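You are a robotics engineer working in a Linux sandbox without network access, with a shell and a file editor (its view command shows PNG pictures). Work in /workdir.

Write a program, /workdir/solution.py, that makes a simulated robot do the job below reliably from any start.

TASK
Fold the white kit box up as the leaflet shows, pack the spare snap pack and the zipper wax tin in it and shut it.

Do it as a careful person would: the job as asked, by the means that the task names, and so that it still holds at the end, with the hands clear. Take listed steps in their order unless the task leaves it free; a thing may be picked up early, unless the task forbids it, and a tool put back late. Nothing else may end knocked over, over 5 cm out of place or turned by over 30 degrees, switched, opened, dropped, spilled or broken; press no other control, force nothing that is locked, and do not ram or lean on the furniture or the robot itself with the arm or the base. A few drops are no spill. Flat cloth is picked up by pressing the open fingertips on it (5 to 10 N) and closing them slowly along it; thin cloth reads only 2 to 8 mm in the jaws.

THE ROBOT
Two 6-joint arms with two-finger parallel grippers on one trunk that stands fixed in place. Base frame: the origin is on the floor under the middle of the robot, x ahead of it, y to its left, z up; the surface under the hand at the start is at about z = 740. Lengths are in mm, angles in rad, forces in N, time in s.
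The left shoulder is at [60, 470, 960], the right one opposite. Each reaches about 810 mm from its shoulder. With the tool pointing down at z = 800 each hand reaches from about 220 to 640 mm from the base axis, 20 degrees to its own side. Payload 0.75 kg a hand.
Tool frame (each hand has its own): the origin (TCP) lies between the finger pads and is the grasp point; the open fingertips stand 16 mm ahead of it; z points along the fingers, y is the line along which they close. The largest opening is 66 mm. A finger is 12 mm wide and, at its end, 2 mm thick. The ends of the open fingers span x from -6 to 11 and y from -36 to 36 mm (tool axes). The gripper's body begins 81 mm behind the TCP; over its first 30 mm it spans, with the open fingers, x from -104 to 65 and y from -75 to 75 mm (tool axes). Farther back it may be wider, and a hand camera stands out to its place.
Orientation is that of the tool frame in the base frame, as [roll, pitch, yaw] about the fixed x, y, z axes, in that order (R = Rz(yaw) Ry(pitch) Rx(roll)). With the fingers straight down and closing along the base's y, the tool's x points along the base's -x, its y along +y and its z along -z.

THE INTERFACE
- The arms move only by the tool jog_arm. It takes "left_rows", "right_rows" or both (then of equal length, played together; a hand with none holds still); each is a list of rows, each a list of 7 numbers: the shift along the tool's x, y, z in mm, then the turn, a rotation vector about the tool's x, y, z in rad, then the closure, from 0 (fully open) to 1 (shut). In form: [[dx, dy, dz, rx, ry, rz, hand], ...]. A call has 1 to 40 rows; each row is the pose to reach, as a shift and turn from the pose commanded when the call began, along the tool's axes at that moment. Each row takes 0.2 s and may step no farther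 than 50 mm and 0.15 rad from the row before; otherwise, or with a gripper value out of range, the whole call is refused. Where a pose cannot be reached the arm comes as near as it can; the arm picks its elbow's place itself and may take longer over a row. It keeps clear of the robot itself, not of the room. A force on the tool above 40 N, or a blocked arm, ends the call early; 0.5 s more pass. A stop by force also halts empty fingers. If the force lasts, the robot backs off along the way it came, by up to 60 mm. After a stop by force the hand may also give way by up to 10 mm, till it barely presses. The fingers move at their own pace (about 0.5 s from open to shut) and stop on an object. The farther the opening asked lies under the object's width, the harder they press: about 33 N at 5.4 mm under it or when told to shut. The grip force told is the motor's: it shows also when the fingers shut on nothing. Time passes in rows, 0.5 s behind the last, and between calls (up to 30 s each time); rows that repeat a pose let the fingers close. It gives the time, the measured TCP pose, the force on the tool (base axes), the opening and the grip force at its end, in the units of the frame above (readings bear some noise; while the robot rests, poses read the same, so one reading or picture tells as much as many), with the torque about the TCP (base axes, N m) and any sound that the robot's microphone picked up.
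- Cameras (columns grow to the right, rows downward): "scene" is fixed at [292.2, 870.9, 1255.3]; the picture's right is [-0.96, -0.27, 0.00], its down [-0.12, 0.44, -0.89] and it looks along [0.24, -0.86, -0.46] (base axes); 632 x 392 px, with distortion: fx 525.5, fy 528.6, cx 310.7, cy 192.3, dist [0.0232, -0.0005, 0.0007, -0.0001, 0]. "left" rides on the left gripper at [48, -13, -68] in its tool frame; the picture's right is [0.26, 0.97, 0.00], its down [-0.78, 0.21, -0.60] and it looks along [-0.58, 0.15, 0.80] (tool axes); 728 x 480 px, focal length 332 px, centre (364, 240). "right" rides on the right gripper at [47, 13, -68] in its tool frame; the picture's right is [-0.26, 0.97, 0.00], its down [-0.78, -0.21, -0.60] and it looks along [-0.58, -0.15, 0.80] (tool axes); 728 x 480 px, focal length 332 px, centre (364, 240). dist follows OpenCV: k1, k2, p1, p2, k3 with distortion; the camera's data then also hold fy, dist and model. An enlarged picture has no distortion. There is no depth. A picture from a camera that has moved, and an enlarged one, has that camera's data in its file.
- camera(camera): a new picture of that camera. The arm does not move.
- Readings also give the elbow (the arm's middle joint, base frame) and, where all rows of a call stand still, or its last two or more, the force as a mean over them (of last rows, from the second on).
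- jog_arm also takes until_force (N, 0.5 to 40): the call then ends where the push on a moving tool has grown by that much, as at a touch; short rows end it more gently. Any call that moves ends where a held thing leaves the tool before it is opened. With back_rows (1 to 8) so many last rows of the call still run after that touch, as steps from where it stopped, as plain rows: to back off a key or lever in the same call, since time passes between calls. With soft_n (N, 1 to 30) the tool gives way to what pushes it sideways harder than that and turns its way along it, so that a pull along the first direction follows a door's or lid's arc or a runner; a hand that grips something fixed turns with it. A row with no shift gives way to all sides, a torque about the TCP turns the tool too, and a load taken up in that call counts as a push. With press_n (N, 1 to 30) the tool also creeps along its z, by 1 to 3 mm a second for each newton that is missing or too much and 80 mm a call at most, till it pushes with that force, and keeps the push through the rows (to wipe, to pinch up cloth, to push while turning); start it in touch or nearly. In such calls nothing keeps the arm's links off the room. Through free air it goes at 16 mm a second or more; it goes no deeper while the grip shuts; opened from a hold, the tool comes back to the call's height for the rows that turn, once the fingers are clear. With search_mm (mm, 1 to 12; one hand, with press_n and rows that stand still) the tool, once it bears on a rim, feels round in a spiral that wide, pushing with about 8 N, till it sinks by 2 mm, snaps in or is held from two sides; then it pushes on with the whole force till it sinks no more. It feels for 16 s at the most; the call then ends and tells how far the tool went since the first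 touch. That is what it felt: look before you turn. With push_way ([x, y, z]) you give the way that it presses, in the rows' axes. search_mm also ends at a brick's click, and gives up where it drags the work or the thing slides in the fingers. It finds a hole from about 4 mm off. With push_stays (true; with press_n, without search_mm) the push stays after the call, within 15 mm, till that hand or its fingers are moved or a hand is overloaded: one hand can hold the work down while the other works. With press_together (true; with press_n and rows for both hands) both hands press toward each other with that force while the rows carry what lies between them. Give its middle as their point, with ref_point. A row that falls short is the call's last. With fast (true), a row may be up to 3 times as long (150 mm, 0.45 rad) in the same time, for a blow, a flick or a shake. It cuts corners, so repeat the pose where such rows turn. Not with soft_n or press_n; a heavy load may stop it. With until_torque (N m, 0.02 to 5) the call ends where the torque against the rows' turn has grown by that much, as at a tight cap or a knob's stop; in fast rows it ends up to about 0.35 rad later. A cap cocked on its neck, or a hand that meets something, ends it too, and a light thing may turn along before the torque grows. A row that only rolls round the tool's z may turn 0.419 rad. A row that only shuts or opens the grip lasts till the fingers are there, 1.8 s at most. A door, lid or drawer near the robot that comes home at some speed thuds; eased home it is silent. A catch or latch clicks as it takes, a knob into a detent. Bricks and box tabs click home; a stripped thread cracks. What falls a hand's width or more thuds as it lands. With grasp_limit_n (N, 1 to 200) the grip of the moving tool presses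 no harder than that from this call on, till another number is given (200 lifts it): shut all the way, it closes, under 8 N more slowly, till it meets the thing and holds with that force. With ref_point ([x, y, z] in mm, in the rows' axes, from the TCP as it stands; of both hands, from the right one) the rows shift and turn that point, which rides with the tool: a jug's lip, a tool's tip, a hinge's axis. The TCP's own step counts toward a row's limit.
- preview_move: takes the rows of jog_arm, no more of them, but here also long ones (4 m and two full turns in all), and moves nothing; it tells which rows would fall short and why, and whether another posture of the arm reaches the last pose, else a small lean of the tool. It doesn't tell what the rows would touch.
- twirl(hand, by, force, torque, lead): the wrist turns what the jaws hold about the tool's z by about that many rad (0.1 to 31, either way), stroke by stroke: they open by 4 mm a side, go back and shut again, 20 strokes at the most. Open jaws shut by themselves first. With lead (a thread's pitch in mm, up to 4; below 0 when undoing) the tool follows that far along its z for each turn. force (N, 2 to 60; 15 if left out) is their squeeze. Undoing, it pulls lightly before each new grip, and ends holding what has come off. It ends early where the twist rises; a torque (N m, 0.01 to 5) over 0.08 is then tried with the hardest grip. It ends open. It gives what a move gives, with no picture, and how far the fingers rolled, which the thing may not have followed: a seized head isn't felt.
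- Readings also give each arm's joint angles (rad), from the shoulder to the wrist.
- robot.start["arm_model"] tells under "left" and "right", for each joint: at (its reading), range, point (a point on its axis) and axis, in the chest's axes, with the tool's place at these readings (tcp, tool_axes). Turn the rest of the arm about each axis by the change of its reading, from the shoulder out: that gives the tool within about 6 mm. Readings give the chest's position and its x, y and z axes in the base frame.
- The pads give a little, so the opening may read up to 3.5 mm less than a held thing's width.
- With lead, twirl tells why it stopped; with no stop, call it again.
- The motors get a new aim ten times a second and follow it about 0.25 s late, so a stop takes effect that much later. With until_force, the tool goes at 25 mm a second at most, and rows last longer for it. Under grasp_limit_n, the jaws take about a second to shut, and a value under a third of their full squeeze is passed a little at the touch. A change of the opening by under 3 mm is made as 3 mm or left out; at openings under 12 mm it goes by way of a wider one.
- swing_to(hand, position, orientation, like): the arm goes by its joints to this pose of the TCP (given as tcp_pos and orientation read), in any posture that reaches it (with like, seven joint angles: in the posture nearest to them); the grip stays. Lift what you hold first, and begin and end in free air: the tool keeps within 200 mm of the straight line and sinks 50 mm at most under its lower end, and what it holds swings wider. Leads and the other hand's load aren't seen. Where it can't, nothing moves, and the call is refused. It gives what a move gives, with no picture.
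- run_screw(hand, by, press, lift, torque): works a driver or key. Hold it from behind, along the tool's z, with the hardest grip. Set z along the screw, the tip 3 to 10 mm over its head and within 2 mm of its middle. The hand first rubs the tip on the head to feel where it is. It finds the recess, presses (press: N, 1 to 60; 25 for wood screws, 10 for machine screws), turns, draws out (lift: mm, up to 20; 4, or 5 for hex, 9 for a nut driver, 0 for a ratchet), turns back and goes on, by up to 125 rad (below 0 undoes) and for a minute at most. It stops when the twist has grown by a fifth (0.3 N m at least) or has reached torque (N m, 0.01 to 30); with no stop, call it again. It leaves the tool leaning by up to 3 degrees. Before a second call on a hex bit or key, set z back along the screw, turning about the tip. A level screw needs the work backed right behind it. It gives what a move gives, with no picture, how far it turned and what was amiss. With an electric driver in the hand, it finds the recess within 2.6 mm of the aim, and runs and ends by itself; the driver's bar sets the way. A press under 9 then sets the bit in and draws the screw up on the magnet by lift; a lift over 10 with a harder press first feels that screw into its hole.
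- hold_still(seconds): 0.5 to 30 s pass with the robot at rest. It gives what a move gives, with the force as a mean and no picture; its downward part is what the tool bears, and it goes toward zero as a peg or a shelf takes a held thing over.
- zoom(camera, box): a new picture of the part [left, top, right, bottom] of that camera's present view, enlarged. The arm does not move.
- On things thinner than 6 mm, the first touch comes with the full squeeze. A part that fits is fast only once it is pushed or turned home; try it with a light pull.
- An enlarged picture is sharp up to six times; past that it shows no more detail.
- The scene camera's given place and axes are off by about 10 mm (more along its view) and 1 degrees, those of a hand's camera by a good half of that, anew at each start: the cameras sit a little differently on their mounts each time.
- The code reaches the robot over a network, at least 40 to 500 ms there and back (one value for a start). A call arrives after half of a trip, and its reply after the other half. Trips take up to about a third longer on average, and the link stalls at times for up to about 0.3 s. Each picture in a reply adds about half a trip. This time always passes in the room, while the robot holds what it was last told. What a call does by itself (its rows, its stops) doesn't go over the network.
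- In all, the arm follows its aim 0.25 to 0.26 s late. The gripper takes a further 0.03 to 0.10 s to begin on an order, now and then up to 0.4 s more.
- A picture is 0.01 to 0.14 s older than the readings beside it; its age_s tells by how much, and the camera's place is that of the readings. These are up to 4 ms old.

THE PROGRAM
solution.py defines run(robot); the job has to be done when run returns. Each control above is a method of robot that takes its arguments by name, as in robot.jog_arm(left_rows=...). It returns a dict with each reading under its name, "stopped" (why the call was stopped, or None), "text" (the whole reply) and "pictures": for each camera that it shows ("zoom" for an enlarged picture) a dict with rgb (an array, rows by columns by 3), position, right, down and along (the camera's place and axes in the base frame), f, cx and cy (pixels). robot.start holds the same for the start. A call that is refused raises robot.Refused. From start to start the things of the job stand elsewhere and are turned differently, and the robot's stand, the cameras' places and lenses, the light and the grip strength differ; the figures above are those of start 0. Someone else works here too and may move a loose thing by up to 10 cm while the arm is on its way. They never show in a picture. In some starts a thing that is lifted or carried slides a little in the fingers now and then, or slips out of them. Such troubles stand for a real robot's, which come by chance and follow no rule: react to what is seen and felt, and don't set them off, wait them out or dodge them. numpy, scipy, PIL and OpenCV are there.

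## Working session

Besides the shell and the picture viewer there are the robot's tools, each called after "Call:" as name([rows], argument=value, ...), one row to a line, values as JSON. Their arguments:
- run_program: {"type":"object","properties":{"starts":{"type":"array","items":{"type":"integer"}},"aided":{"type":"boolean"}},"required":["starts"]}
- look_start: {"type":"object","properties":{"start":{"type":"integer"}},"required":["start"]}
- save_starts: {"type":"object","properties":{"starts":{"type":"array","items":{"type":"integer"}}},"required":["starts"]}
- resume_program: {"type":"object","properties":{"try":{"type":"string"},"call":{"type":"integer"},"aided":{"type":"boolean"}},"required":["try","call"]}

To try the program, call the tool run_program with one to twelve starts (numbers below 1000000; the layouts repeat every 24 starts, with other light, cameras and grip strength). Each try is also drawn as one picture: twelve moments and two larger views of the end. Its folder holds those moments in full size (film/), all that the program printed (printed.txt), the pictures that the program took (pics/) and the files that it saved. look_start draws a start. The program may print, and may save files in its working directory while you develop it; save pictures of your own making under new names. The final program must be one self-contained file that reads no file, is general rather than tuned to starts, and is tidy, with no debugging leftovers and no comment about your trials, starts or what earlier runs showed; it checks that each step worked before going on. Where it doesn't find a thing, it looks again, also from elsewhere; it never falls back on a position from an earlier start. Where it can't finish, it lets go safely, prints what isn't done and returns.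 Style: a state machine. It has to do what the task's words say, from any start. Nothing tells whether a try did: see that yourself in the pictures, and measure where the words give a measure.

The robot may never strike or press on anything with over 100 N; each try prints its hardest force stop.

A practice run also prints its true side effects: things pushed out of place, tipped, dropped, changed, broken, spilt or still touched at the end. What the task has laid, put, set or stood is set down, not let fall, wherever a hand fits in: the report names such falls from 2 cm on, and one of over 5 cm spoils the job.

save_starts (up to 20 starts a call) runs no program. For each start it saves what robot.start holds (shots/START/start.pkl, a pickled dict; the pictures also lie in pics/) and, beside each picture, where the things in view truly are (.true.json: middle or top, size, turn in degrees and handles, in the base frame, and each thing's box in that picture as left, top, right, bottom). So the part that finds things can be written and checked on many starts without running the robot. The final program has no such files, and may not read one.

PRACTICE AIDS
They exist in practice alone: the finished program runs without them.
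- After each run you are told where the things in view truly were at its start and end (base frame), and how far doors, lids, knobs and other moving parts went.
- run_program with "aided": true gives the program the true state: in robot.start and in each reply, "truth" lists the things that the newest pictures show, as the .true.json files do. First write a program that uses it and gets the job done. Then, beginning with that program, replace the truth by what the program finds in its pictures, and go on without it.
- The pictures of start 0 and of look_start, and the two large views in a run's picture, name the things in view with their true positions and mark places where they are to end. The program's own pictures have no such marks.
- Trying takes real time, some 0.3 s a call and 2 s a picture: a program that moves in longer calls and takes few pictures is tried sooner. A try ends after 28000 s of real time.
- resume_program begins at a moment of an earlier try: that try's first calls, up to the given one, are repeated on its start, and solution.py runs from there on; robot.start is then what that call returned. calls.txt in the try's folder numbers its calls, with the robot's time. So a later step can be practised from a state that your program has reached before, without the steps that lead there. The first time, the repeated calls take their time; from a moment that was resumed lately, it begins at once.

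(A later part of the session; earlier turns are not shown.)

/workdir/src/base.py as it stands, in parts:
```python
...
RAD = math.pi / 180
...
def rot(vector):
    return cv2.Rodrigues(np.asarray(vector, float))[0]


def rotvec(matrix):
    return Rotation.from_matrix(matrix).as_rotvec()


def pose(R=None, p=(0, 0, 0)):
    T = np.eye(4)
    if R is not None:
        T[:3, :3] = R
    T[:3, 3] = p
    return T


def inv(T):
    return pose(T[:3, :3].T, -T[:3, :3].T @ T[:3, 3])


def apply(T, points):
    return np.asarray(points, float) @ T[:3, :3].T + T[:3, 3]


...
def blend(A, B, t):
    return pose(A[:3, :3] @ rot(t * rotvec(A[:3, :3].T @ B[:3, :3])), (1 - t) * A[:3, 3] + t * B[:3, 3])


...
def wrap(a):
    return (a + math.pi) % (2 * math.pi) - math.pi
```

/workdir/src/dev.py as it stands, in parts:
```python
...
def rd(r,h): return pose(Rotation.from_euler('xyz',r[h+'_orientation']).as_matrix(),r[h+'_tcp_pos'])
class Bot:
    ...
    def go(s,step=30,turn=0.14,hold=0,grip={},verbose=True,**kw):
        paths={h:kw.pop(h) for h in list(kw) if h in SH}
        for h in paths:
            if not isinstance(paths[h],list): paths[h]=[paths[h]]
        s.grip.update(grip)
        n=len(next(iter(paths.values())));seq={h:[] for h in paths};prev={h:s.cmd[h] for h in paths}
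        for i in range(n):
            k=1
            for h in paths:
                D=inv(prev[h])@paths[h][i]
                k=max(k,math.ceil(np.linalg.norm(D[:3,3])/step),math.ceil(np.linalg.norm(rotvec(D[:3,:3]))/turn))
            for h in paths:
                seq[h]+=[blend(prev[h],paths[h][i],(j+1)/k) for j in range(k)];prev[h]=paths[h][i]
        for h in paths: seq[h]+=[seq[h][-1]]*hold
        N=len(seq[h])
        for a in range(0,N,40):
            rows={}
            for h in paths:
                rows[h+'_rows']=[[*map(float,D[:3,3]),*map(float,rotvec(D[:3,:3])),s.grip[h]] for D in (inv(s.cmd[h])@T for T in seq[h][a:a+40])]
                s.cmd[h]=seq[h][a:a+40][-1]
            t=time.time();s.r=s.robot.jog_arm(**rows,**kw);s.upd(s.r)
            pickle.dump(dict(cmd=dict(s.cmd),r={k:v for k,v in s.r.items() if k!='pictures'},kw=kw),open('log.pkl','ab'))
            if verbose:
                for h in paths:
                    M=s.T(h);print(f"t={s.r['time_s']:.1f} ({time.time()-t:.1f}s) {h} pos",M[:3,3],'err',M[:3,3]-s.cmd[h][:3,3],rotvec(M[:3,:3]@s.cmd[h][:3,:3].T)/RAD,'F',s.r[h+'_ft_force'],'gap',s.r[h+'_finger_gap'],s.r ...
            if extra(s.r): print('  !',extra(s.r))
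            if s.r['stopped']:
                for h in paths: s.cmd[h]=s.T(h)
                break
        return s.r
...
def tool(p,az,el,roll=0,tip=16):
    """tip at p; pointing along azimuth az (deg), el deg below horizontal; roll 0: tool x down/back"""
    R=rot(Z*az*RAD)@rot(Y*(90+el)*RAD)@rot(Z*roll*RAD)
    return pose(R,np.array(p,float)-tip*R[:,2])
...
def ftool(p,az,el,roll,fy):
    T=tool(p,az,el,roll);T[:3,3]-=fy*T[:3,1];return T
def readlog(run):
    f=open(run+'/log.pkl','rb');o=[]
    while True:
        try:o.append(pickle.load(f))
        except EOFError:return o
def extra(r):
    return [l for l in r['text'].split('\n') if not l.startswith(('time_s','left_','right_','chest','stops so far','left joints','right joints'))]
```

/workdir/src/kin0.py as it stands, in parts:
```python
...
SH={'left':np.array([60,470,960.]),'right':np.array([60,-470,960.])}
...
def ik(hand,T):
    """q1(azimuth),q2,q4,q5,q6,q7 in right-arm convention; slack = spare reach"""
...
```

Call:
resume_program(try="016_start20", call=54, aided=true)

```text
start 20: the program ran to its end; ended at 53 s after 14 calls; force stops 2, the hardest at 53 N; side effects: none; picture: runs/017_start20/film.png
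truly, at the start (base frame, mm): white kit box middle [463.0, 6.0, 741.0], turned 1.0 degrees; spare snap pack middle [494.0, -266.0, 749.0], turned 61.0 degrees; white kit box inside top [463.0, 8.0, 743.0], turned 1.0 degrees; zipper wax tin middle [401.0, -258.0, 749.0], turned 152.0 degrees; white kit box left back ear middle [347.0, 97.0, 741.0], turned to 0.0 degrees (shut 90.0, open 0.0); white kit box left side middle [349.0, 4.0, 741.0], turned to 0.0 degrees (shut 90.0, open 0.0); white kit box left lid wing middle [357.0, 190.0, 741.0], turned to 0.0 degrees (shut 90.0, open 0.0); white kit box back wall middle [461.0, 100.0, 741.0], turned to -0.0 degrees (shut 90.0, open 0.0); white kit box lid middle [460.0, 189.0, 741.0], turned to 0.0 degrees (shut 90.0, open 0.0); white kit box left front ear middle [351.0, -89.0, 741.0], turned to -0.0 degrees (shut 90.0, open 0.0); white kit box inner wall middle [466.0, -150.0, 741.0], turned to -0.0 degrees (shut 90.0, open 0.0); white kit box front wall middle [465.0, -88.0, 741.0], turned to -0.0 degrees (shut 90.0, open 0.0); white kit box lid flap middle [458.0, 274.0, 741.0], turned to 0.0 degrees (shut 90.0, open 0.0); white kit box wall top middle [465.0, -119.0, 741.0], turned to -0.0 degrees (shut 90.0, open 0.0); white kit box right back ear middle [575.0, 100.0, 741.0], turned to 0.0 degrees (shut 90.0, open 0.0); white kit box right lid wing middle [562.0, 194.0, 741.0], turned to 0.0 degrees (shut 90.0, open 0.0)
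truly, at the end (base frame, mm): white kit box middle [481.0, 103.0, 742.0], turned 2.0 degrees; spare snap pack middle [494.0, -266.0, 749.0], turned 61.0 degrees; white kit box inside top [480.0, 104.0, 743.0], turned 2.0 degrees; zipper wax tin middle [401.0, -258.0, 749.0], turned 152.0 degrees; white kit box front wall middle [484.0, 8.0, 742.0], turned to 0.0 degrees (shut 90.0, open 0.0); white kit box left side middle [367.0, 99.0, 746.0], turned to 9.2 degrees (shut 90.0, open 0.0); white kit box wall top middle [485.0, -22.0, 742.0], turned to -0.0 degrees (shut 90.0, open 0.0); white kit box left back ear middle [364.0, 191.0, 746.0], turned to -0.1 degrees (shut 90.0, open 0.0); white kit box right front ear middle [598.0, 14.0, 742.0], turned to 0.0 degrees (shut 90.0, open 0.0); white kit box inner wall middle [486.0, -53.0, 742.0], turned to 0.0 degrees (shut 90.0, open 0.0); white kit box right side middle [595.0, 107.0, 742.0], turned to 0.9 degrees (shut 90.0, open 0.0); white kit box left front ear middle [370.0, 6.0, 746.0], turned to -0.1 degrees (shut 90.0, open 0.0); white kit box back wall middle [477.0, 197.0, 742.0], turned to -0.0 degrees (shut 90.0, open 0.0); white kit box right back ear middle [591.0, 199.0, 742.0], turned to 0.0 degrees (shut 90.0, open 0.0); white kit box left lid wing middle [371.0, 285.0, 742.0], turned to 0.0 degrees (shut 90.0, open 0.0); white kit box lid middle [474.0, 286.0, 742.0], turned to 0.0 degrees (shut 90.0, open 0.0)
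truly, parts that move: white kit box left back ear turns from 90 (shut) to 0 (open) degrees: 0 at the start, -0.1 to 0 on the way, -0.1 at the end; white kit box left side turns from 90 (shut) to 0 (open) degrees: 0 at the start, 0 to 9.2 on the way, 9.2 at the end; white kit box left lid wing turns from 90 (shut) to 0 (open) degrees: 0 at the start, 0 to 0 on the way, 0 at the end; white kit box back wall turns from 90 (shut) to 0 (open) degrees: -0 at the start, -0 to -0 on the way, -0 at the end; white kit box lid turns from 90 (shut) to 0 (open) degrees: 0 at the start, 0 to 0 on the way, 0 at the end; white kit box left front ear turns from 90 (shut) to 0 (open) degrees: -0 at the start, -0.1 to -0 on the way, -0.1 at the end; white kit box inner wall turns from 90 (shut) to 0 (open) degrees: -0 at the start, -0 to -0 on the way, 0 at the end; white kit box front wall turns from 90 (shut) to 0 (open) degrees: -0 at the start, -0 to 0.4 on the way, 0 at the end
{'left side': 8.4, 'right side': 0.9} [470.0, 92.0, 742.0] 2.0 0
time_s: 41.3
left_tcp_pos: [313.7, 119.2, 911.4]
left_orientation: [2.822, 0.018, 1.567]
left_ft_force: [1.9, -4.7, -1.9]
left_torque: [-0.03, 0.02, 0.0]
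left_finger_gap: 66.0
left_finger_force: 0.0
left_joint angles: [1.068, 0.241, 0.0, 1.803, -0.335, 0.953, -0.328]
left_elbow: [122.0, 357.2, 1237.1]
right_tcp_pos: [427.0, -201.3, 859.2]
right_orientation: [3.131, 0.346, -1.923]
right_ft_force: [5.3, 3.5, -3.0]
right_torque: [0.13, -0.17, -0.08]
right_finger_gap: 0.0
right_finger_force: 0.1
right_joint angles: [0.534, 0.347, 0.0, 1.847, 0.346, 0.714, -0.922]
right_elbow: [196.0, -390.0, 1222.0]
right joints allow a turn about the tool's z of: [3.84, -2.094]
chest position: [-0.2, 0.3, 960.0]
chest axes: [[1.0, 0.0, 0.0], [0.0, 1.0, 0.0], [0.0, 0.0, 1.0]]
stops so far: 1, the hardest at 40 N
left swing err [ 0.2  0.7 -0.4] [  3.4   2.3  -6.4 -16.6   7.6  14.7]
right swing err [ -2.5  -5.7 -10.7] [-3.8  6.  15.4 -2.8  6.  -6.9]
t=46.0 (1.4s) right pos [504.2  47.9 758.6] err [ 6.   4.6 20.3] [ 1.3 -0.7 -0.1] F [-8.6, -10.7, 20.4] gap 0.0 
(41.6, 'mount', 'rail')
t=47.6 (2.0s) left pos [335.6 115.5 771.9] err [ 0.1 -1.8 15. ] [ 0.8 -0.5 -1.3] F [-1.3, 2.3, 5.8] gap 65.0 stopped in row 3 (left hand): the force on the tool passed its limit at 46 N (the readings are from after the stop); the commanded pose is now the measured one
  ! ['stopped in row 3 (left hand): the force on the tool passed its limit at 46 N (the readings are from after the stop); the commanded pose is now the measured one']
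down 65.0 [-1.3, 2.3, 5.8] [314.4 115.7 740.9] {'left side': 8.4, 'right side': 0.9} [479.0, 102.0, 741.0] 2.0 0
t=49.0 (1.3s) left pos [336.6 115.2 772.1] err [-28.9  -3.2  15.2] [ 1.2  0.1 -1.5] F [-0.2, 0.5, 0.9] gap 66.0 stopped in row 2 (left hand): the force on the tool passed its limit at 53 N (the readings are from after the stop); the commanded pose is now the measured one
  ! ['stopped in row 2 (left hand): the force on the tool passed its limit at 53 N (the readings are from after the stop); the commanded pose is now the measured one']
in 66.0 [-0.2, 0.5, 0.9] [315.1 115.7 741.3] {'left side': 8.4, 'right side': 0.9} [479.0, 103.0, 742.0] 2.0 0
45 66.0 [-0.7, 1.7, -3.5] [346.8 124.5 759.1] {'left side': 9.2, 'right side': 0.9} [481.0, 103.0, 742.0] 2.0 0
rel 66.0 [3.2, -6.4, -4.7] [304.2 119.  750.9] {'left side': 9.2, 'right side': 0.9} [481.0, 103.0, 742.0] 2.0 0
```

```bash
cd /workdir
cat > solution.py <<'E'
import sys; sys.path.insert(0,'/workdir/src')
from dev import *
def swing(b,h,T):
    b.r=b.robot.swing_to(hand=h,position=T[:3,3].tolist(),orientation=Rotation.from_matrix(T[:3,:3]).as_euler('xyz').tolist());b.cmd[h]=T
def run(robot):
    b=Bot(robot);rng=np.random.default_rng(1)
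    base={'left':tool([400,150,830],-45,65,0),'right':tool([400,-150,830],45,65,90)}
    for h in SH: swing(b,h,base[h])
    b.go(**base,verbose=False)
    def sh(d,r=(0,0,0)):
        o={}
        for h in SH:
            T=base[h].copy();T[:3,3]+=d;T[:3,:3]=rot(r)@T[:3,:3];o[h]=T
        return o
    for ax in (Z,X):
        for k in [8,16,24,32,24,16,8,0,-8,-16,-24,-16,-8,0]: b.go(**sh(ax*k),verbose=False)
    for i in range(3): b.go(**sh(0*Z),hold=10,verbose=False)
    for i in range(40):
        d=rng.uniform(-1,1,3)*[90,50,40]+[0,0,20];r=rng.uniform(-.25,.25,3)
        b.go(**sh(d,r),verbose=False,step=rng.choice([10,30]))
        if i%4==0: b.go(**sh(d,r),verbose=False,hold=5)
E
```

```text
(no output)
```

Call:
run_program(starts=[20,3], aided=true)

```text
start 20: the program ran to its end; ended at 137 s after 84 calls; force stops 0; side effects: none; picture: runs/018_start20/film.png
truly, at the start (base frame, mm): white kit box middle [463.0, 6.0, 741.0], turned 1.0 degrees; spare snap pack middle [494.0, -266.0, 749.0], turned 61.0 degrees; white kit box inside top [463.0, 8.0, 743.0], turned 1.0 degrees; zipper wax tin middle [401.0, -258.0, 749.0], turned 152.0 degrees; white kit box left back ear middle [347.0, 97.0, 741.0], turned to 0.0 degrees (shut 90.0, open 0.0); white kit box left side middle [349.0, 4.0, 741.0], turned to 0.0 degrees (shut 90.0, open 0.0); white kit box left lid wing middle [357.0, 190.0, 741.0], turned to 0.0 degrees (shut 90.0, open 0.0); white kit box back wall middle [461.0, 100.0, 741.0], turned to -0.0 degrees (shut 90.0, open 0.0); white kit box lid middle [460.0, 189.0, 741.0], turned to 0.0 degrees (shut 90.0, open 0.0); white kit box left front ear middle [351.0, -89.0, 741.0], turned to -0.0 degrees (shut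 90.0, open 0.0); white kit box inner wall middle [466.0, -150.0, 741.0], turned to -0.0 degrees (shut 90.0, open 0.0); white kit box front wall middle [465.0, -88.0, 741.0], turned to -0.0 degrees (shut 90.0, open 0.0); white kit box lid flap middle [458.0, 274.0, 741.0], turned to 0.0 degrees (shut 90.0, open 0.0); white kit box wall top middle [465.0, -119.0, 741.0], turned to -0.0 degrees (shut 90.0, open 0.0); white kit box right back ear middle [575.0, 100.0, 741.0], turned to 0.0 degrees (shut 90.0, open 0.0); white kit box right lid wing middle [562.0, 194.0, 741.0], turned to 0.0 degrees (shut 90.0, open 0.0)
truly, at the end (base frame, mm): white kit box middle [463.0, 6.0, 741.0], turned 1.0 degrees; spare snap pack middle [494.0, -266.0, 749.0], turned 61.0 degrees; white kit box inside top [463.0, 8.0, 743.0], turned 1.0 degrees; zipper wax tin middle [401.0, -258.0, 749.0], turned 152.0 degrees; white kit box left lid wing middle [357.0, 190.0, 741.0], turned to 0.0 degrees (shut 90.0, open 0.0); white kit box left front ear middle [351.0, -89.0, 741.0], turned to -0.0 degrees (shut 90.0, open 0.0); white kit box left back ear middle [347.0, 97.0, 741.0], turned to 0.0 degrees (shut 90.0, open 0.0); white kit box inner wall middle [466.0, -150.0, 741.0], turned to -0.0 degrees (shut 90.0, open 0.0); white kit box lid middle [460.0, 189.0, 741.0], turned to 0.0 degrees (shut 90.0, open 0.0); white kit box wall top middle [465.0, -119.0, 741.0], turned to -0.0 degrees (shut 90.0, open 0.0); white kit box back wall middle [461.0, 100.0, 741.0], turned to -0.0 degrees (shut 90.0, open 0.0); white kit box front wall middle [465.0, -88.0, 741.0], turned to -0.0 degrees (shut 90.0, open 0.0); white kit box left side middle [349.0, 4.0, 741.0], turned to 0.0 degrees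 (shut 90.0, open 0.0); white kit box lid flap middle [458.0, 274.0, 741.0], turned to 0.0 degrees (shut 90.0, open 0.0); white kit box right lid wing middle [562.0, 194.0, 741.0], turned to 0.0 degrees (shut 90.0, open 0.0); white kit box right back ear middle [575.0, 100.0, 741.0], turned to 0.0 degrees (shut 90.0, open 0.0)
truly, parts that move: white kit box left back ear turns from 90 (shut) to 0 (open) degrees: 0 at the start, 0 to 0 on the way, 0 at the end; white kit box left side turns from 90 (shut) to 0 (open) degrees: 0 at the start, 0 to 0 on the way, 0 at the end; white kit box left lid wing turns from 90 (shut) to 0 (open) degrees: 0 at the start, 0 to 0 on the way, 0 at the end; white kit box back wall turns from 90 (shut) to 0 (open) degrees: -0 at the start, -0 to -0 on the way, -0 at the end; white kit box lid turns from 90 (shut) to 0 (open) degrees: 0 at the start, 0 to 0 on the way, 0 at the end; white kit box left front ear turns from 90 (shut) to 0 (open) degrees: -0 at the start, -0 to -0 on the way, -0 at the end; white kit box inner wall turns from 90 (shut) to 0 (open) degrees: -0 at the start, -0 to -0 on the way, -0 at the end; white kit box front wall turns from 90 (shut) to 0 (open) degrees: -0 at the start, -0 to -0 on the way, -0 at the end
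  ! ["left hand out of reach, approached as far as the arm can: row 3 (row 3: the arm can't take that pose from this posture; short by 18.0 mm and 0.087 rad)"]

start 3: the program ran to its end; ended at 149 s after 84 calls; force stops 0; side effects: none; picture: runs/018_start3/film.png
truly, at the start (base frame, mm): white kit box middle [427.0, 3.0, 741.0], turned -2.0 degrees; spare snap pack middle [462.0, -292.0, 749.0], turned 83.0 degrees; white kit box inside top [427.0, 5.0, 743.0], turned -2.0 degrees; zipper wax tin middle [380.0, -239.0, 749.0], turned -59.0 degrees; white kit box inner wall middle [422.0, -153.0, 741.0], turned to -0.0 degrees (shut 90.0, open 0.0); white kit box wall top middle [423.0, -122.0, 741.0], turned to -0.0 degrees (shut 90.0, open 0.0); white kit box left side middle [313.0, 7.0, 741.0], turned to 0.0 degrees (shut 90.0, open 0.0); white kit box front wall middle [424.0, -91.0, 741.0], turned to -0.0 degrees (shut 90.0, open 0.0); white kit box left back ear middle [316.0, 99.0, 741.0], turned to 0.0 degrees (shut 90.0, open 0.0); white kit box left front ear middle [310.0, -86.0, 741.0], turned to -0.0 degrees (shut 90.0, open 0.0); white kit box right front ear middle [538.0, -93.0, 741.0], turned to -0.0 degrees (shut 90.0, open 0.0); white kit box back wall middle [430.0, 97.0, 741.0], turned to -0.0 degrees (shut 90.0, open 0.0); white kit box left lid wing middle [331.0, 192.0, 741.0], turned to 0.0 degrees (shut 90.0, open 0.0); white kit box lid middle [433.0, 186.0, 741.0], turned to 0.0 degrees (shut 90.0, open 0.0); white kit box right side middle [541.0, -1.0, 741.0], turned to 0.0 degrees (shut 90.0, open 0.0); white kit box right back ear middle [544.0, 92.0, 741.0], turned to 0.0 degrees (shut 90.0,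 open 0.0)
truly, at the end (base frame, mm): white kit box middle [427.0, 3.0, 741.0], turned -2.0 degrees; spare snap pack middle [462.0, -292.0, 749.0], turned 83.0 degrees; white kit box inside top [427.0, 5.0, 743.0], turned -2.0 degrees; zipper wax tin middle [380.0, -239.0, 749.0], turned -59.0 degrees; white kit box left lid wing middle [331.0, 192.0, 741.0], turned to 0.0 degrees (shut 90.0, open 0.0); white kit box left front ear middle [310.0, -86.0, 741.0], turned to -0.0 degrees (shut 90.0, open 0.0); white kit box left back ear middle [316.0, 99.0, 741.0], turned to 0.0 degrees (shut 90.0, open 0.0); white kit box inner wall middle [422.0, -153.0, 741.0], turned to -0.0 degrees (shut 90.0, open 0.0); white kit box wall top middle [423.0, -122.0, 741.0], turned to -0.0 degrees (shut 90.0, open 0.0); white kit box lid middle [433.0, 186.0, 741.0], turned to 0.0 degrees (shut 90.0, open 0.0); white kit box front wall middle [424.0, -91.0, 741.0], turned to -0.0 degrees (shut 90.0, open 0.0); white kit box back wall middle [430.0, 97.0, 741.0], turned to -0.0 degrees (shut 90.0, open 0.0); white kit box lid flap middle [436.0, 270.0, 741.0], turned to 0.0 degrees (shut 90.0, open 0.0); white kit box left side middle [313.0, 7.0, 741.0], turned to 0.0 degrees (shut 90.0, open 0.0); white kit box right lid wing middle [536.0, 186.0, 741.0], turned to 0.0 degrees (shut 90.0, open 0.0); white kit box right front ear middle [538.0, -93.0, 741.0], turned to -0.0 degrees (shut 90.0, open 0.0)
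truly, parts that move: white kit box inner wall turns from 90 (shut) to 0 (open) degrees: -0 at the start, -0 to -0 on the way, -0 at the end; white kit box wall top turns from 90 (shut) to 0 (open) degrees: -0 at the start, -0 to -0 on the way, -0 at the end; white kit box left side turns from 90 (shut) to 0 (open) degrees: 0 at the start, 0 to 0 on the way, 0 at the end; white kit box front wall turns from 90 (shut) to 0 (open) degrees: -0 at the start, -0 to -0 on the way, -0 at the end; white kit box left back ear turns from 90 (shut) to 0 (open) degrees: 0 at the start, 0 to 0 on the way, 0 at the end; white kit box left front ear turns from 90 (shut) to 0 (open) degrees: -0 at the start, -0 to -0 on the way, -0 at the end; white kit box right front ear turns from 90 (shut) to 0 (open) degrees: -0 at the start, -0 to -0 on the way, -0 at the end; white kit box back wall turns from 90 (shut) to 0 (open) degrees: -0 at the start, -0 to -0 on the way, -0 at the end
  ! ["left hand out of reach, approached as far as the arm can: row 3 (row 3: the arm can't take that pose from this posture; short by 18.0 mm and 0.087 rad)"]
```

```bash
cd /workdir; cat > a1.py <<'E'
import sys,glob; sys.path.insert(0,'src')
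from dev import *
from PIL import Image,ImageDraw
W=Image.new('RGB',(1500,880),'white');D=ImageDraw.Draw(W)
for ri,run in enumerate(['runs/018_start20','runs/018_start3']):
  L=readlog(run)
  for hi,h in enumerate(SH):
    A=np.array([ik(h,l['cmd'][h])[0] for l in L]);M=np.array([ik(h,rd(l['r'],h))[0] for l in L])
    E=wrap(M-A)*1000;dM=np.r_[np.zeros((1,6)),wrap(np.diff(M,axis=0))*1000]
    if ri==0 and hi==1:
        for i in range(33): print(i,np.round(wrap(A[i]-A[0])*1000).astype(int),np.round(E[i]).astype(int))
    for j in range(6):
        ox,oy=j*250+125,(ri*2+hi)*220+110
        D.line([ox-120,oy,ox+120,oy],fill='gray');D.line([ox,oy-105,ox,oy+105],fill='gray')
        for k in(-20,20):D.line([ox-120,oy-k*2,ox+120,oy-k*2],fill=(220,220,220))
        for i in range(len(L)):
            x=ox+np.arcsinh(dM[i,j]/3)*22;y=oy-E[i,j]*2;D.ellipse([x-2,y-2,x+2,y+2],fill='red' if i<32 else 'blue')
W.save('pics/m.png')
E
python a1.py
```

```text
0 [0 0 0 0 0 0] [-2  3  0 -4  6  0]
1 [  0 -18  -6  -2  24   2] [-2 22  5  0  0 -2]
2 [  0 -35 -13  -4  48   4] [-2 38  8 -2  1  0]
3 [  0 -51 -21  -6  72   6] [-1 42  8 -3 -3  1]
4 [  0 -67 -29  -7  96   8] [ 0 36 15 -3 -4  2]
5 [  0 -51 -21  -6  72   6] [-1 20  5 -1  7 -2]
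6 [  0 -35 -13  -4  48   4] [-1  4  0 -5 10  4]
7 [  0 -18  -6  -2  24   2] [-1  0  2 -5  5  3]
8 [0 0 0 0 0 0] [-2  1  0 -5  6  4]
9 [  0  18   5   2 -24  -3] [-2  4 -2 -6  5  4]
10 [  0  37  10   5 -47  -5] [-1  5 -4 -6  6  4]
11 [  0  56  14   8 -70  -9] [-1  5 -4 -5  5  3]
12 [  0  37  10   5 -47  -5] [-2 25  0  2 -2 -5]
13 [  0  18   5   2 -24  -3] [-1 40  6 -1 -1 -3]
14 [0 0 0 0 0 0] [-1 37  9  3  0 -7]
15 [-14  15 -25  14  11 -25] [ 3 22 13 -5 -3  5]
16 [-28  30 -50  27  22 -49] [ 3  7 16 -7 -4  5]
17 [-41  45 -76  38  33 -72] [ 5  4 13 -9 -4 10]
18 [ -54   61 -103   49   45  -93] [  8   4  14 -12  -6  15]
19 [-41  45 -76  38  33 -72] [-1 20 -3 -4  6  3]
20 [-28  30 -50  27  22 -49] [-2 35 -7  0  7 -1]
21 [-14  15 -25  14  11 -25] [-3 42 -4  0  4  0]
22 [0 0 0 0 0 0] [-1 41 -5 -6  6  6]
23 [ 15 -14  24 -15 -10  27] [-3 39 -1  0  4 -3]
24 [ 30 -29  48 -32 -20  56] [-1 36  1 -5  3  4]
25 [ 46 -43  71 -49 -29  87] [-2 34  0 -4  6  2]
26 [ 30 -29  48 -32 -20  56] [ 6 19 13 -9 -3 11]
27 [ 15 -14  24 -15 -10  27] [  7   5  16 -11  -7  14]
28 [0 0 0 0 0 0] [ 6  2 16 -8 -4  8]
29 [0 0 0 0 0 0] [ 6  3 13 -9 -5 11]
30 [0 0 0 0 0 0] [ 5  4 12 -9 -4 10]
31 [0 0 0 0 0 0] [ 5  4 11 -9 -4 10]
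32 [  50   64   40  570 -317 -447] [ -4   5  -5  15   8 -17]
```

View /workdir/pics/m.png

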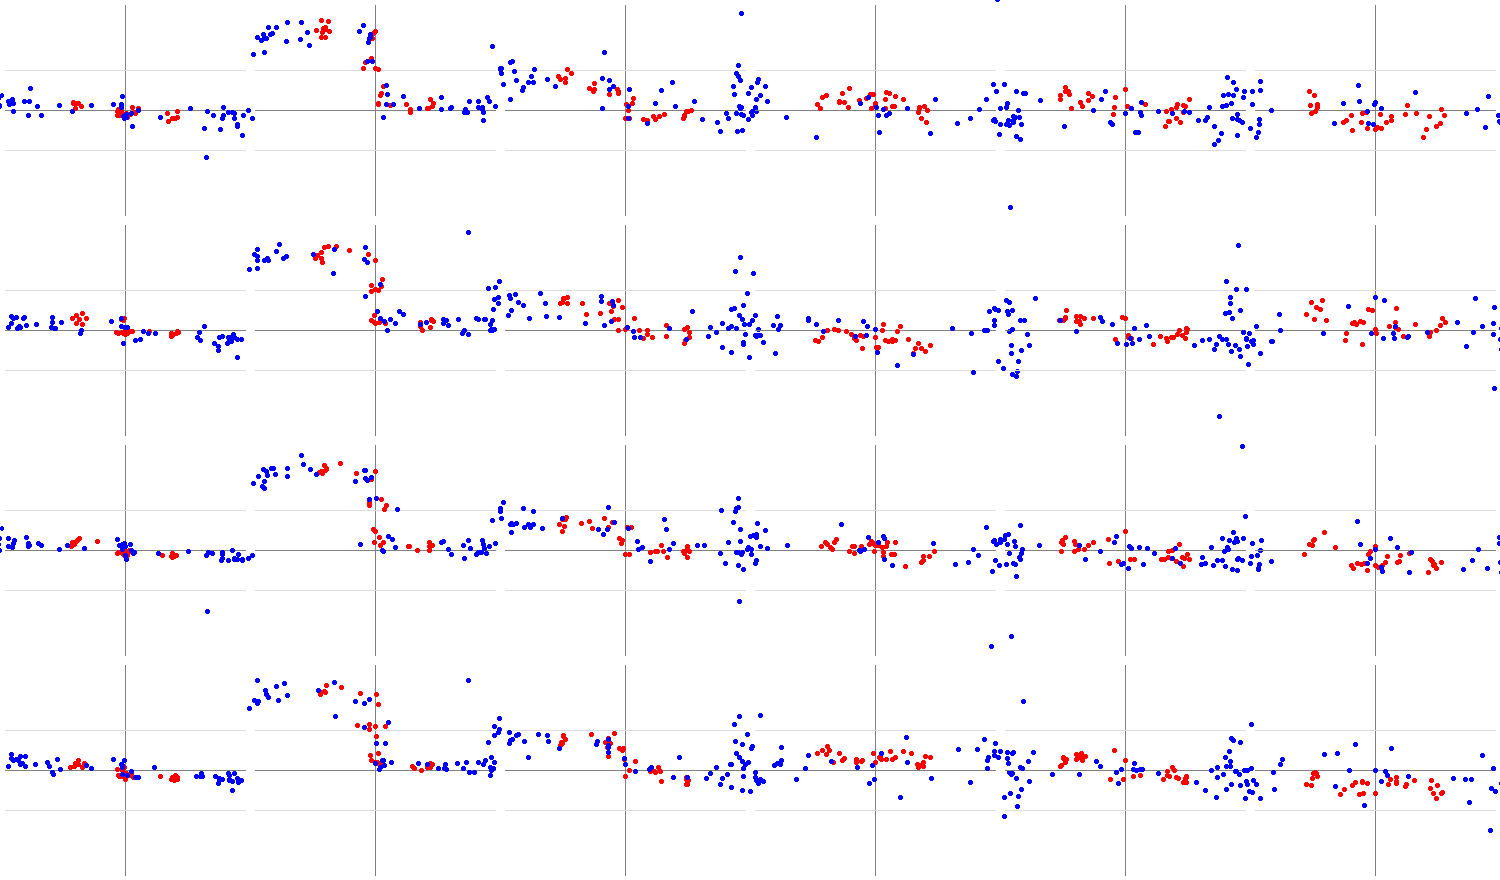

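```bash
cd /workdir; cat > a2.py <<'E'
import sys,glob; sys.path.insert(0,'src')
from dev import *
np.set_printoptions(precision=2)
R=[]
for ri,run in enumerate(['runs/018_start20','runs/018_start3']):
  L=readlog(run)
  for hi,h in enumerate(SH):
    A=np.array([ik(h,l['cmd'][h])[0] for l in L]);M=np.array([ik(h,rd(l['r'],h))[0] for l in L])
    for i in range(1,len(L)):
        if 'out of reach' in L[i]['r']['text']: continue
        R.append((ri*2+hi,M[i],wrap(M[i]-A[i])*1000,wrap(M[i]-M[i-1])*1000,rd(L[i]['r'],h)[:3,3]-SH[h]))
for j in range(6):
    for sg in (1,-1):
        S=[r for r in R if sg*r[3][j]>12 and abs(r[2][j])<70]
        e=np.array([r[2][j] for r in S]);rad=np.array([np.hypot(*r[4][:2]) for r in S]);d=np.array([abs(r[3][j]) for r in S])
        Am=np.c_[np.ones(len(S)),(rad-500)/100,np.log(d/50)];c=np.linalg.lstsq(Am,e,rcond=None)[0]
        print(j,sg,len(S),np.median(e).round(1),e.std().round(1),c,(e-Am@c).std().round(1),[np.median([r[2][j] for r in S if r[0]==k]).round(1).item() for k in range(4)])
E
python a2.py
```

```text
0 1 97 -3.8 2.7 [-2.85  1.79 -0.54] 2.5 [-3.5, -3.8, -3.2, -4.1]
0 -1 86 3.2 2.5 [ 2.38 -1.7   0.37] 2.3 [3.1, 3.3, 3.0, 3.4]
1 1 92 1.7 2.4 [ 2.23  1.01 -0.32] 2.4 [1.1, 3.6, 1.7, 1.4]
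1 -1 94 37.9 3.7 [42.76  7.22 -0.33] 2.9 [38.1, 36.7, 39.1, 38.3]
2 1 98 -2.7 4.3 [-2.51 -0.98 -0.96] 4.2 [-2.2, -2.9, -1.3, -4.5]
2 -1 98 15.3 4.6 [15.37  3.14  0.92] 4.3 [16.5, 14.5, 13.3, 16.1]
3 1 88 -4.5 11.3 [-4.6  -4.46 -1.4 ] 11.0 [-5.2, -10.5, -4.1, -1.4]
3 -1 101 6.7 10.3 [ 3.37 -1.82  2.58] 9.5 [7.6, 3.7, 7.1, 7.6]
4 1 118 -4.6 4.4 [-4.27 -0.93 -1.28] 4.1 [-4.4, -5.0, -4.8, -4.1]
4 -1 98 4.9 5.1 [5.23 1.97 0.45] 5.0 [5.5, 5.4, 3.6, 6.0]
5 1 112 -5.5 9.6 [-3.73  4.1  -0.64] 9.5 [-5.8, -1.3, -7.1, -9.3]
5 -1 95 4.7 13.6 [3.47 1.42 1.2 ] 13.4 [3.4, 8.3, 4.5, -0.2]
```

```bash
cd /workdir; python - <<'E'
import json,glob
print([[t['foot_top_z'][0] for t in json.load(open(glob.glob(f'shots/{s}/pics/*scene*.true.json')[0]))['things'] if t['name']=='white kit box'][0] for s in range(24)])
E
cat > src/motion.py <<'E'
from base import *
# ---8<---
# ---------------------------------------------------------------- arms

HANDS = ("left", "right")
SHOULDER = {"left": np.array([60.0, 470, 960]), "right": np.array([60.0, -470, 960])}
UPPER_ARM, FOREARM, WRIST, ELBOW_OFFSET = 305.9, 300.0, 199.8, 0.1965
JOINT_LOW = np.array([-3.05, -1.7, 0.035, -3.05, -1.833, -3.05])
JOINT_HIGH = np.array([3.05, 1.222, 3.107, 3.05, 2.199, 3.05])
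TIP = 16.0


def joints(hand, T):
    """Joint angles that put the tool at T (elbow up), stretched out where T is too far."""
    R = T[:3, :3]
    w = T[:3, 3] - WRIST * R[:, 2] - SHOULDER[hand]
    azimuth, radius = math.atan2(w[1], w[0]), math.hypot(w[0], w[1])
    d = min(np.linalg.norm(w), UPPER_ARM + FOREARM - 1e-6)
    bend = math.acos((d * d - UPPER_ARM ** 2 - FOREARM ** 2) / (2 * UPPER_ARM * FOREARM))
    lean = math.atan2(radius, w[2]) - math.atan2(FOREARM * math.sin(bend), UPPER_ARM + FOREARM * math.cos(bend))
    M = (rot(Z * azimuth) @ rot(Y * (lean + bend))).T @ R
    return np.array([azimuth, lean - ELBOW_OFFSET, bend + ELBOW_OFFSET, math.atan2(M[1, 2], M[0, 2]),
                     math.acos(np.clip(M[2, 2], -1, 1)), math.atan2(M[2, 1], -M[2, 0])])


def forward(hand, q):
    R = rot(Z * q[0]) @ rot(Y * q[1])
    p = SHOULDER[hand] + R @ rot(Y * ELBOW_OFFSET) @ Z * UPPER_ARM
    R = R @ rot(Y * q[2])
    p = p + R @ Z * FOREARM
    R = R @ rot(Z * q[3]) @ rot(Y * q[4]) @ rot(Z * q[5])
    return pose(R, p + R @ Z * WRIST)


def trailing(hand, T):
    """How far each joint trails its command by friction, when turning forward and when turning back."""
    radius = np.linalg.norm((T[:3, 3] - SHOULDER[hand])[:2])
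    return (np.array([-3.5, 2, -2.5, -5, -4.5, -5]) / 1000,
            np.array([3.2, 6.7 + 0.072 * radius, 15.3, 5, 5, 5]) / 1000)


class Arm:
    """Keeps track of one arm's command and leads it by the friction of its joints."""

    def __init__(self, hand, reading):
        self.hand = hand
        self.read(reading)
        self.aim = self.now.copy()
        self.closure = 1 - self.gap / 66

    def read(self, reading):
        R = Rotation.from_euler("xyz", reading[self.hand + "_orientation"]).as_matrix()
        self.now = pose(R, reading[self.hand + "_tcp_pos"])
        self.gap = reading[self.hand + "_finger_gap"]
        self.force = np.array(reading[self.hand + "_ft_force"], float)

    @property
    def tip(self):
        return apply(self.now, TIP * Z)

    def lead(self, wanted):
        """Commands that make the tool pass through the wanted poses."""
        last = joints(self.hand, self.now)
        lag = wrap(last - joints(self.hand, self.aim))
        self.way = np.zeros(6)
        commands = []
        for T in wanted:
            q = joints(self.hand, T)
            change = wrap(q - last)
            moved = np.abs(change) > 0.0015
            self.way[moved] = np.sign(change[moved])
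            last = np.where(moved, q, last)
            ahead, back = trailing(self.hand, T)
            lag = np.where(self.way > 0, ahead, np.where(self.way < 0, back, lag))
            commands.append(forward(self.hand, q - lag))
        return commands

    def relearn(self):
        """After a move through free air, the reading tells where the command must lie."""
        q = joints(self.hand, self.now)
        ahead, back = trailing(self.hand, self.now)
        lag = np.clip(wrap(q - joints(self.hand, self.aim)), ahead, back)
        self.aim = forward(self.hand, q - np.where(self.way > 0, ahead, np.where(self.way < 0, back, lag)))


def between(paths, step, turn):
    """Fills in equally long lists of poses so that no hand steps farther than step (mm) or turn (rad)."""
    filled = {hand: [] for hand in paths}
    for i in range(1, len(next(iter(paths.values())))):
        count = 1
        for path in paths.values():
            D = inv(path[i - 1]) @ path[i]
            count = max(count, math.ceil(np.linalg.norm(D[:3, 3]) / step),
                        math.ceil(np.linalg.norm(rotvec(D[:3, :3])) / turn))
        for hand, path in paths.items():
            filled[hand] += [blend(path[i - 1], path[i], (k + 1) / count) for k in range(count)]
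    return filled


class Arms:
    def __init__(self, robot):
        self.robot = robot
        self.arm = {hand: Arm(hand, robot.start) for hand in HANDS}
        self.take(robot.start)

    def __getitem__(self, hand):
        return self.arm[hand]

    def take(self, reply):
        self.reply = reply
        for arm in self.arm.values():
            arm.read(reply)
        return reply

    def send(self, commands, **options):
        """Plays commanded poses; returns False if the robot stopped early."""
        commands = between({hand: [self[hand].aim] + list(path) for hand, path in commands.items()}, 48, 0.145)
        for first in range(0, len(next(iter(commands.values()))), 40):
            rows = {}
            for hand, path in commands.items():
                arm = self[hand]
                steps = [inv(arm.aim) @ T for T in path[first:first + 40]]
                rows[hand + "_rows"] = [[*map(float, D[:3, 3]), *map(float, rotvec(D[:3, :3])), arm.closure]
                                        for D in steps]
                arm.aim = path[first:first + 40][-1]
            self.take(self.robot.jog_arm(**rows, **options))
            if self.reply["stopped"]:
                for hand in commands:
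                    self[hand].aim = self[hand].now.copy()
                return False
        return True

    def move(self, speed=150, free=True, rest=0, gap=None, **paths):
        """Moves the tools through the given poses (one pose or a list for each hand), at speed in mm/s."""
        paths = {hand: [self[hand].now] + (path if isinstance(path, list) else [path]) for hand, path in paths.items()}
        wanted = between(paths, speed * 0.2, min(0.12, speed * 0.0016))
        for hand in paths:
            if gap is not None:
                self[hand].closure = float(1 - (gap[hand] if isinstance(gap, dict) else gap) / 66)
        done = self.send({hand: self[hand].lead(path + path[-1:] * rest) for hand, path in wanted.items()})
        if done and free:
            for hand in paths:
                self[hand].relearn()
        return done

    def miss(self, hand, T):
        return np.linalg.norm(self[hand].tip - apply(T, TIP * Z))

    def place(self, within=1.2, speed=150, gap=None, **paths):
        """A move through free air that is corrected until the fingertips are read at their goal."""
        done = self.move(speed, gap=gap, **paths)
        goals = {hand: path[-1] if isinstance(path, list) else path for hand, path in paths.items()}
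        for _ in range(3):
            goals = {hand: T for hand, T in goals.items() if self.miss(hand, T) > within}
            if not done or not goals:
                break
            done = self.move(speed, **goals)
        return done

    def grip(self, hand, gap, **options):
        self[hand].closure = float(1 - gap / 66)
        return self.send({hand: [self[hand].aim]}, **options)
E
cat > src/dev2.py <<'E'
from motion import *
from dev import tool,ftool,extra,loadpic,camT,proj,readlog
from hand0 import hand_gap
import pickle,time
np.set_printoptions(precision=1,suppress=True,linewidth=200)
class Dev(Arms):
    def __init__(s,robot):
        s.truth={};s.scene=None;super().__init__(robot)
    def take(s,r):
        super().take(r)
        for t in r.get('truth') or []: s.truth[t['name'].replace('white kit box ','')]=t
        e=[l for l in extra(r) if l.strip()] if 'text' in r else []
        if e and 'pictures' in r and not r['pictures']: print('  !',[l[:200] for l in e])
        return r
    def pic(s,c): return s.take(s.robot.camera(camera=c))['pictures'][c]
    def zoom(s,p,half):
        if s.scene is None: s.scene=s.pic('scene')
        P=s.scene;d=np.array(p)-P['position'];z=d@P['along'];u=P['cx']+P['f']*(d@P['right'])/z;v=P['cy']+P['f']*(d@P['down'])/z;w=half*P['f']/z
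        return s.take(s.robot.zoom(camera='scene',box=[int(max(0,u-w)),int(max(0,v-w*.62)),int(min(632,u+w)),int(min(392,v+w*.62))]))['pictures']['zoom']
    def angles(s,tag=''):
        t=s.truth['white kit box']
        print(tag,f"t={s.reply['time_s']:.0f}",{k:t['now'] for k,t in s.truth.items() if 'now' in t and abs(t['now'])>0.9},t['centre'],t['yaw'],t['tilt'])
    def box(s):
        t=s.truth['white kit box'];return pose(rot(Z*t['yaw']*RAD),[*t['centre'][:2],740])
    def err(s,h,T,tag=''):
        print(tag,h,'err',s[h].tip-apply(T,TIP*Z),rotvec(s[h].now[:3,:3]@T[:3,:3].T)/RAD,'F',s[h].force,'gap',s[h].gap)
E
cat > solution.py <<'E'
import sys; sys.path.insert(0,'/workdir/src')
from dev2 import *
def run(robot):
    b=Dev(robot);h='left'
    def look(tag):
        b.zoom([400,90,770],140);b.angles(tag)
    b.pic('right');b.angles();B=b.box()
    def Lp(u,z,el=60,v=30): return B@ftool([u,v,z],0,el,90,-34)
    def L(T,tag='',**k): b.move(left=T,**k);b.err(h,T[-1] if isinstance(T,list) else T,tag)
    H=lambda z:B@tool([30,-40,z],70,50,0)
    b.move(left=Lp(-150,60),right=H(60));b.err(h,Lp(-150,60));b.err('right',H(60))
    b.place(right=H(12));b.err('right',H(12))
    b.move(right=H(-6),speed=30,free=False);b.err('right',H(-6))
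    L(Lp(-150,12));L(Lp(-150,3),speed=40)
    L(Lp(-128,3),speed=40);look('in')
    def arc(a,r=42): return Lp(-86.5-r*math.cos(a*RAD),r*math.sin(a*RAD)+3)
    L([arc(20),arc(45)],speed=60);look('45')
    L(Lp(-165,20),speed=60);look('rel')
E
```

```text
[740.0, 740.0, 740.0, 740.0, 740.0, 740.0, 740.0, 740.0, 740.0, 740.0, 740.0, 740.0, 740.0, 740.0, 740.0, 740.0, 740.0, 740.0, 740.0, 740.0, 740.0, 740.0, 740.0, 740.0]
```

Call:
resume_program(try="016_start20", call=54, aided=true)

```text
start 20: the program crashed; ended at 42 s after 1 calls; force stops 0; side effects: none; picture: runs/019_start20/film.png
truly, at the start (base frame, mm): white kit box middle [463.0, 6.0, 741.0], turned 1.0 degrees; spare snap pack middle [494.0, -266.0, 749.0], turned 61.0 degrees; white kit box inside top [463.0, 8.0, 743.0], turned 1.0 degrees; zipper wax tin middle [401.0, -258.0, 749.0], turned 152.0 degrees; white kit box left back ear middle [347.0, 97.0, 741.0], turned to 0.0 degrees (shut 90.0, open 0.0); white kit box left side middle [349.0, 4.0, 741.0], turned to 0.0 degrees (shut 90.0, open 0.0); white kit box left lid wing middle [357.0, 190.0, 741.0], turned to 0.0 degrees (shut 90.0, open 0.0); white kit box back wall middle [461.0, 100.0, 741.0], turned to -0.0 degrees (shut 90.0, open 0.0); white kit box lid middle [460.0, 189.0, 741.0], turned to 0.0 degrees (shut 90.0, open 0.0); white kit box left front ear middle [351.0, -89.0, 741.0], turned to -0.0 degrees (shut 90.0, open 0.0); white kit box inner wall middle [466.0, -150.0, 741.0], turned to -0.0 degrees (shut 90.0, open 0.0); white kit box front wall middle [465.0, -88.0, 741.0], turned to -0.0 degrees (shut 90.0, open 0.0); white kit box lid flap middle [458.0, 274.0, 741.0], turned to 0.0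 degrees (shut 90.0, open 0.0); white kit box wall top middle [465.0, -119.0, 741.0], turned to -0.0 degrees (shut 90.0, open 0.0); white kit box right back ear middle [575.0, 100.0, 741.0], turned to 0.0 degrees (shut 90.0, open 0.0); white kit box right lid wing middle [562.0, 194.0, 741.0], turned to 0.0 degrees (shut 90.0, open 0.0)
truly, at the end (base frame, mm): white kit box middle [470.0, 92.0, 742.0], turned 2.0 degrees; spare snap pack middle [494.0, -266.0, 749.0], turned 61.0 degrees; white kit box inside top [470.0, 93.0, 743.0], turned 2.0 degrees; zipper wax tin middle [401.0, -258.0, 749.0], turned 152.0 degrees; white kit box left side middle [356.0, 88.0, 746.0], turned to 8.4 degrees (shut 90.0, open 0.0); white kit box left back ear middle [353.0, 181.0, 745.0], turned to -0.1 degrees (shut 90.0, open 0.0); white kit box inner wall middle [474.0, -64.0, 742.0], turned to 0.0 degrees (shut 90.0, open 0.0); white kit box wall top middle [473.0, -33.0, 742.0], turned to -0.0 degrees (shut 90.0, open 0.0); white kit box left front ear middle [359.0, -4.0, 745.0], turned to -0.1 degrees (shut 90.0, open 0.0); white kit box front wall middle [473.0, -3.0, 742.0], turned to 0.0 degrees (shut 90.0, open 0.0); white kit box left lid wing middle [362.0, 275.0, 742.0], turned to 0.0 degrees (shut 90.0, open 0.0); white kit box back wall middle [467.0, 186.0, 742.0], turned to -0.0 degrees (shut 90.0, open 0.0); white kit box lid middle [464.0, 275.0, 742.0], turned to 0.0 degrees (shut 90.0, open 0.0); white kit box right front ear middle [586.0, 3.0, 742.0], turned to 0.0 degrees (shut 90.0, open 0.0); white kit box right side middle [584.0, 95.0, 742.0], turned to 0.9 degrees (shut 90.0, open 0.0); white kit box right back ear middle [581.0, 188.0, 742.0],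 turned to 0.0 degrees (shut 90.0, open 0.0)
truly, parts that move: white kit box left back ear turns from 90 (shut) to 0 (open) degrees: 0 at the start, -0.1 to 0 on the way, -0.1 at the end; white kit box left side turns from 90 (shut) to 0 (open) degrees: 0 at the start, 0 to 8.4 on the way, 8.4 at the end; white kit box left lid wing turns from 90 (shut) to 0 (open) degrees: 0 at the start, 0 to 0 on the way, 0 at the end; white kit box back wall turns from 90 (shut) to 0 (open) degrees: -0 at the start, -0 to -0 on the way, -0 at the end; white kit box lid turns from 90 (shut) to 0 (open) degrees: 0 at the start, 0 to 0 on the way, 0 at the end; white kit box left front ear turns from 90 (shut) to 0 (open) degrees: -0 at the start, -0.1 to -0 on the way, -0.1 at the end; white kit box inner wall turns from 90 (shut) to 0 (open) degrees: -0 at the start, -0 to -0 on the way, 0 at the end; white kit box front wall turns from 90 (shut) to 0 (open) degrees: -0 at the start, -0 to -0 on the way, 0 at the end
Traceback (most recent call last):
  File "solution.py", line 7, in run
    b.pic('right');b.angles();B=b.box()
    ~~~~~^^^^^^^^^
  File "/workdir/src/dev2.py", line 15, in pic
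    def pic(s,c): return s.take(s.robot.camera(camera=c))['pictures'][c]
                         ~~~~~~^^^^^^^^^^^^^^^^^^^^^^^^^^
  File "/workdir/src/dev2.py", line 10, in take
    super().take(r)
    ~~~~~~~~~~~~^^^
  File "/workdir/src/motion.py", line 112, in take
    arm.read(reply)
    ~~~~~~~~^^^^^^^
  File "/workdir/src/motion.py", line 52, in read
    R = Rotation.from_euler("xyz", reading[self.hand + "_orientation"]).as_matrix()
                                   ~~~~~~~^^^^^^^^^^^^^^^^^^^^^^^^^^^^
KeyError: 'left_orientation'
```

```bash
cd /workdir; python - <<'E'
s=open('src/motion.py').read()
s=s.replace("""        for arm in self.arm.values():
            arm.read(reply)
""","""        for hand, arm in self.arm.items():
            if hand + "_tcp_pos" in reply:
                arm.read(reply)
""")
open('src/motion.py','w').write(s)
E
sed -i "s/b.pic('right');b.angles();B=b.box()/b.pic('right');print(b.reply.keys(),b.reply['text']);b.angles();B=b.box()/" solution.py
```

```text
(no output)
```

Call:
resume_program(try="016_start20", call=54, aided=true)

```text
start 20: the program crashed; ended at 42 s after 1 calls; force stops 0; side effects: none; picture: runs/020_start20/film.png
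truly, at the start (base frame, mm): white kit box middle [463.0, 6.0, 741.0], turned 1.0 degrees; spare snap pack middle [494.0, -266.0, 749.0], turned 61.0 degrees; white kit box inside top [463.0, 8.0, 743.0], turned 1.0 degrees; zipper wax tin middle [401.0, -258.0, 749.0], turned 152.0 degrees; white kit box left back ear middle [347.0, 97.0, 741.0], turned to 0.0 degrees (shut 90.0, open 0.0); white kit box left side middle [349.0, 4.0, 741.0], turned to 0.0 degrees (shut 90.0, open 0.0); white kit box left lid wing middle [357.0, 190.0, 741.0], turned to 0.0 degrees (shut 90.0, open 0.0); white kit box back wall middle [461.0, 100.0, 741.0], turned to -0.0 degrees (shut 90.0, open 0.0); white kit box lid middle [460.0, 189.0, 741.0], turned to 0.0 degrees (shut 90.0, open 0.0); white kit box left front ear middle [351.0, -89.0, 741.0], turned to -0.0 degrees (shut 90.0, open 0.0); white kit box inner wall middle [466.0, -150.0, 741.0], turned to -0.0 degrees (shut 90.0, open 0.0); white kit box front wall middle [465.0, -88.0, 741.0], turned to -0.0 degrees (shut 90.0, open 0.0); white kit box lid flap middle [458.0, 274.0, 741.0], turned to 0.0 degrees (shut 90.0, open 0.0); white kit box wall top middle [465.0, -119.0, 741.0], turned to -0.0 degrees (shut 90.0, open 0.0); white kit box right back ear middle [575.0, 100.0, 741.0], turned to 0.0 degrees (shut 90.0, open 0.0); white kit box right lid wing middle [562.0, 194.0, 741.0], turned to 0.0 degrees (shut 90.0, open 0.0)
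truly, at the end (base frame, mm): white kit box middle [470.0, 92.0, 742.0], turned 2.0 degrees; spare snap pack middle [494.0, -266.0, 749.0], turned 61.0 degrees; white kit box inside top [470.0, 93.0, 743.0], turned 2.0 degrees; zipper wax tin middle [401.0, -258.0, 749.0], turned 152.0 degrees; white kit box left side middle [356.0, 88.0, 746.0], turned to 8.4 degrees (shut 90.0, open 0.0); white kit box left back ear middle [353.0, 181.0, 745.0], turned to -0.1 degrees (shut 90.0, open 0.0); white kit box inner wall middle [474.0, -64.0, 742.0], turned to 0.0 degrees (shut 90.0, open 0.0); white kit box wall top middle [473.0, -33.0, 742.0], turned to -0.0 degrees (shut 90.0, open 0.0); white kit box left front ear middle [359.0, -4.0, 745.0], turned to -0.1 degrees (shut 90.0, open 0.0); white kit box front wall middle [473.0, -3.0, 742.0], turned to 0.0 degrees (shut 90.0, open 0.0); white kit box left lid wing middle [362.0, 275.0, 742.0], turned to 0.0 degrees (shut 90.0, open 0.0); white kit box back wall middle [467.0, 186.0, 742.0], turned to -0.0 degrees (shut 90.0, open 0.0); white kit box lid middle [464.0, 275.0, 742.0], turned to 0.0 degrees (shut 90.0, open 0.0); white kit box right front ear middle [586.0, 3.0, 742.0], turned to 0.0 degrees (shut 90.0, open 0.0); white kit box right side middle [584.0, 95.0, 742.0], turned to 0.9 degrees (shut 90.0, open 0.0); white kit box right back ear middle [581.0, 188.0, 742.0], turned to 0.0 degrees (shut 90.0, open 0.0)
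truly, parts that move: white kit box left back ear turns from 90 (shut) to 0 (open) degrees: 0 at the start, -0.1 to 0 on the way, -0.1 at the end; white kit box left side turns from 90 (shut) to 0 (open) degrees: 0 at the start, 0 to 8.4 on the way, 8.4 at the end; white kit box left lid wing turns from 90 (shut) to 0 (open) degrees: 0 at the start, 0 to 0 on the way, 0 at the end; white kit box back wall turns from 90 (shut) to 0 (open) degrees: -0 at the start, -0 to -0 on the way, -0 at the end; white kit box lid turns from 90 (shut) to 0 (open) degrees: 0 at the start, 0 to 0 on the way, 0 at the end; white kit box left front ear turns from 90 (shut) to 0 (open) degrees: -0 at the start, -0.1 to -0 on the way, -0.1 at the end; white kit box inner wall turns from 90 (shut) to 0 (open) degrees: -0 at the start, -0 to -0 on the way, 0 at the end; white kit box front wall turns from 90 (shut) to 0 (open) degrees: -0 at the start, -0 to -0 on the way, 0 at the end
dict_keys(['stopped', 'text', 'taken', 'truth', 'pictures']) taken
Traceback (most recent call last):
  File "solution.py", line 7, in run
    b.pic('right');print(b.reply.keys(),b.reply['text']);b.angles();B=b.box()
                                                         ~~~~~~~~^^
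  File "/workdir/src/dev2.py", line 22, in angles
    print(tag,f"t={s.reply['time_s']:.0f}",{k:t['now'] for k,t in s.truth.items() if 'now' in t and abs(t['now'])>0.9},t['centre'],t['yaw'],t['tilt'])
                   ~~~~~~~^^^^^^^^^^
KeyError: 'time_s'
```

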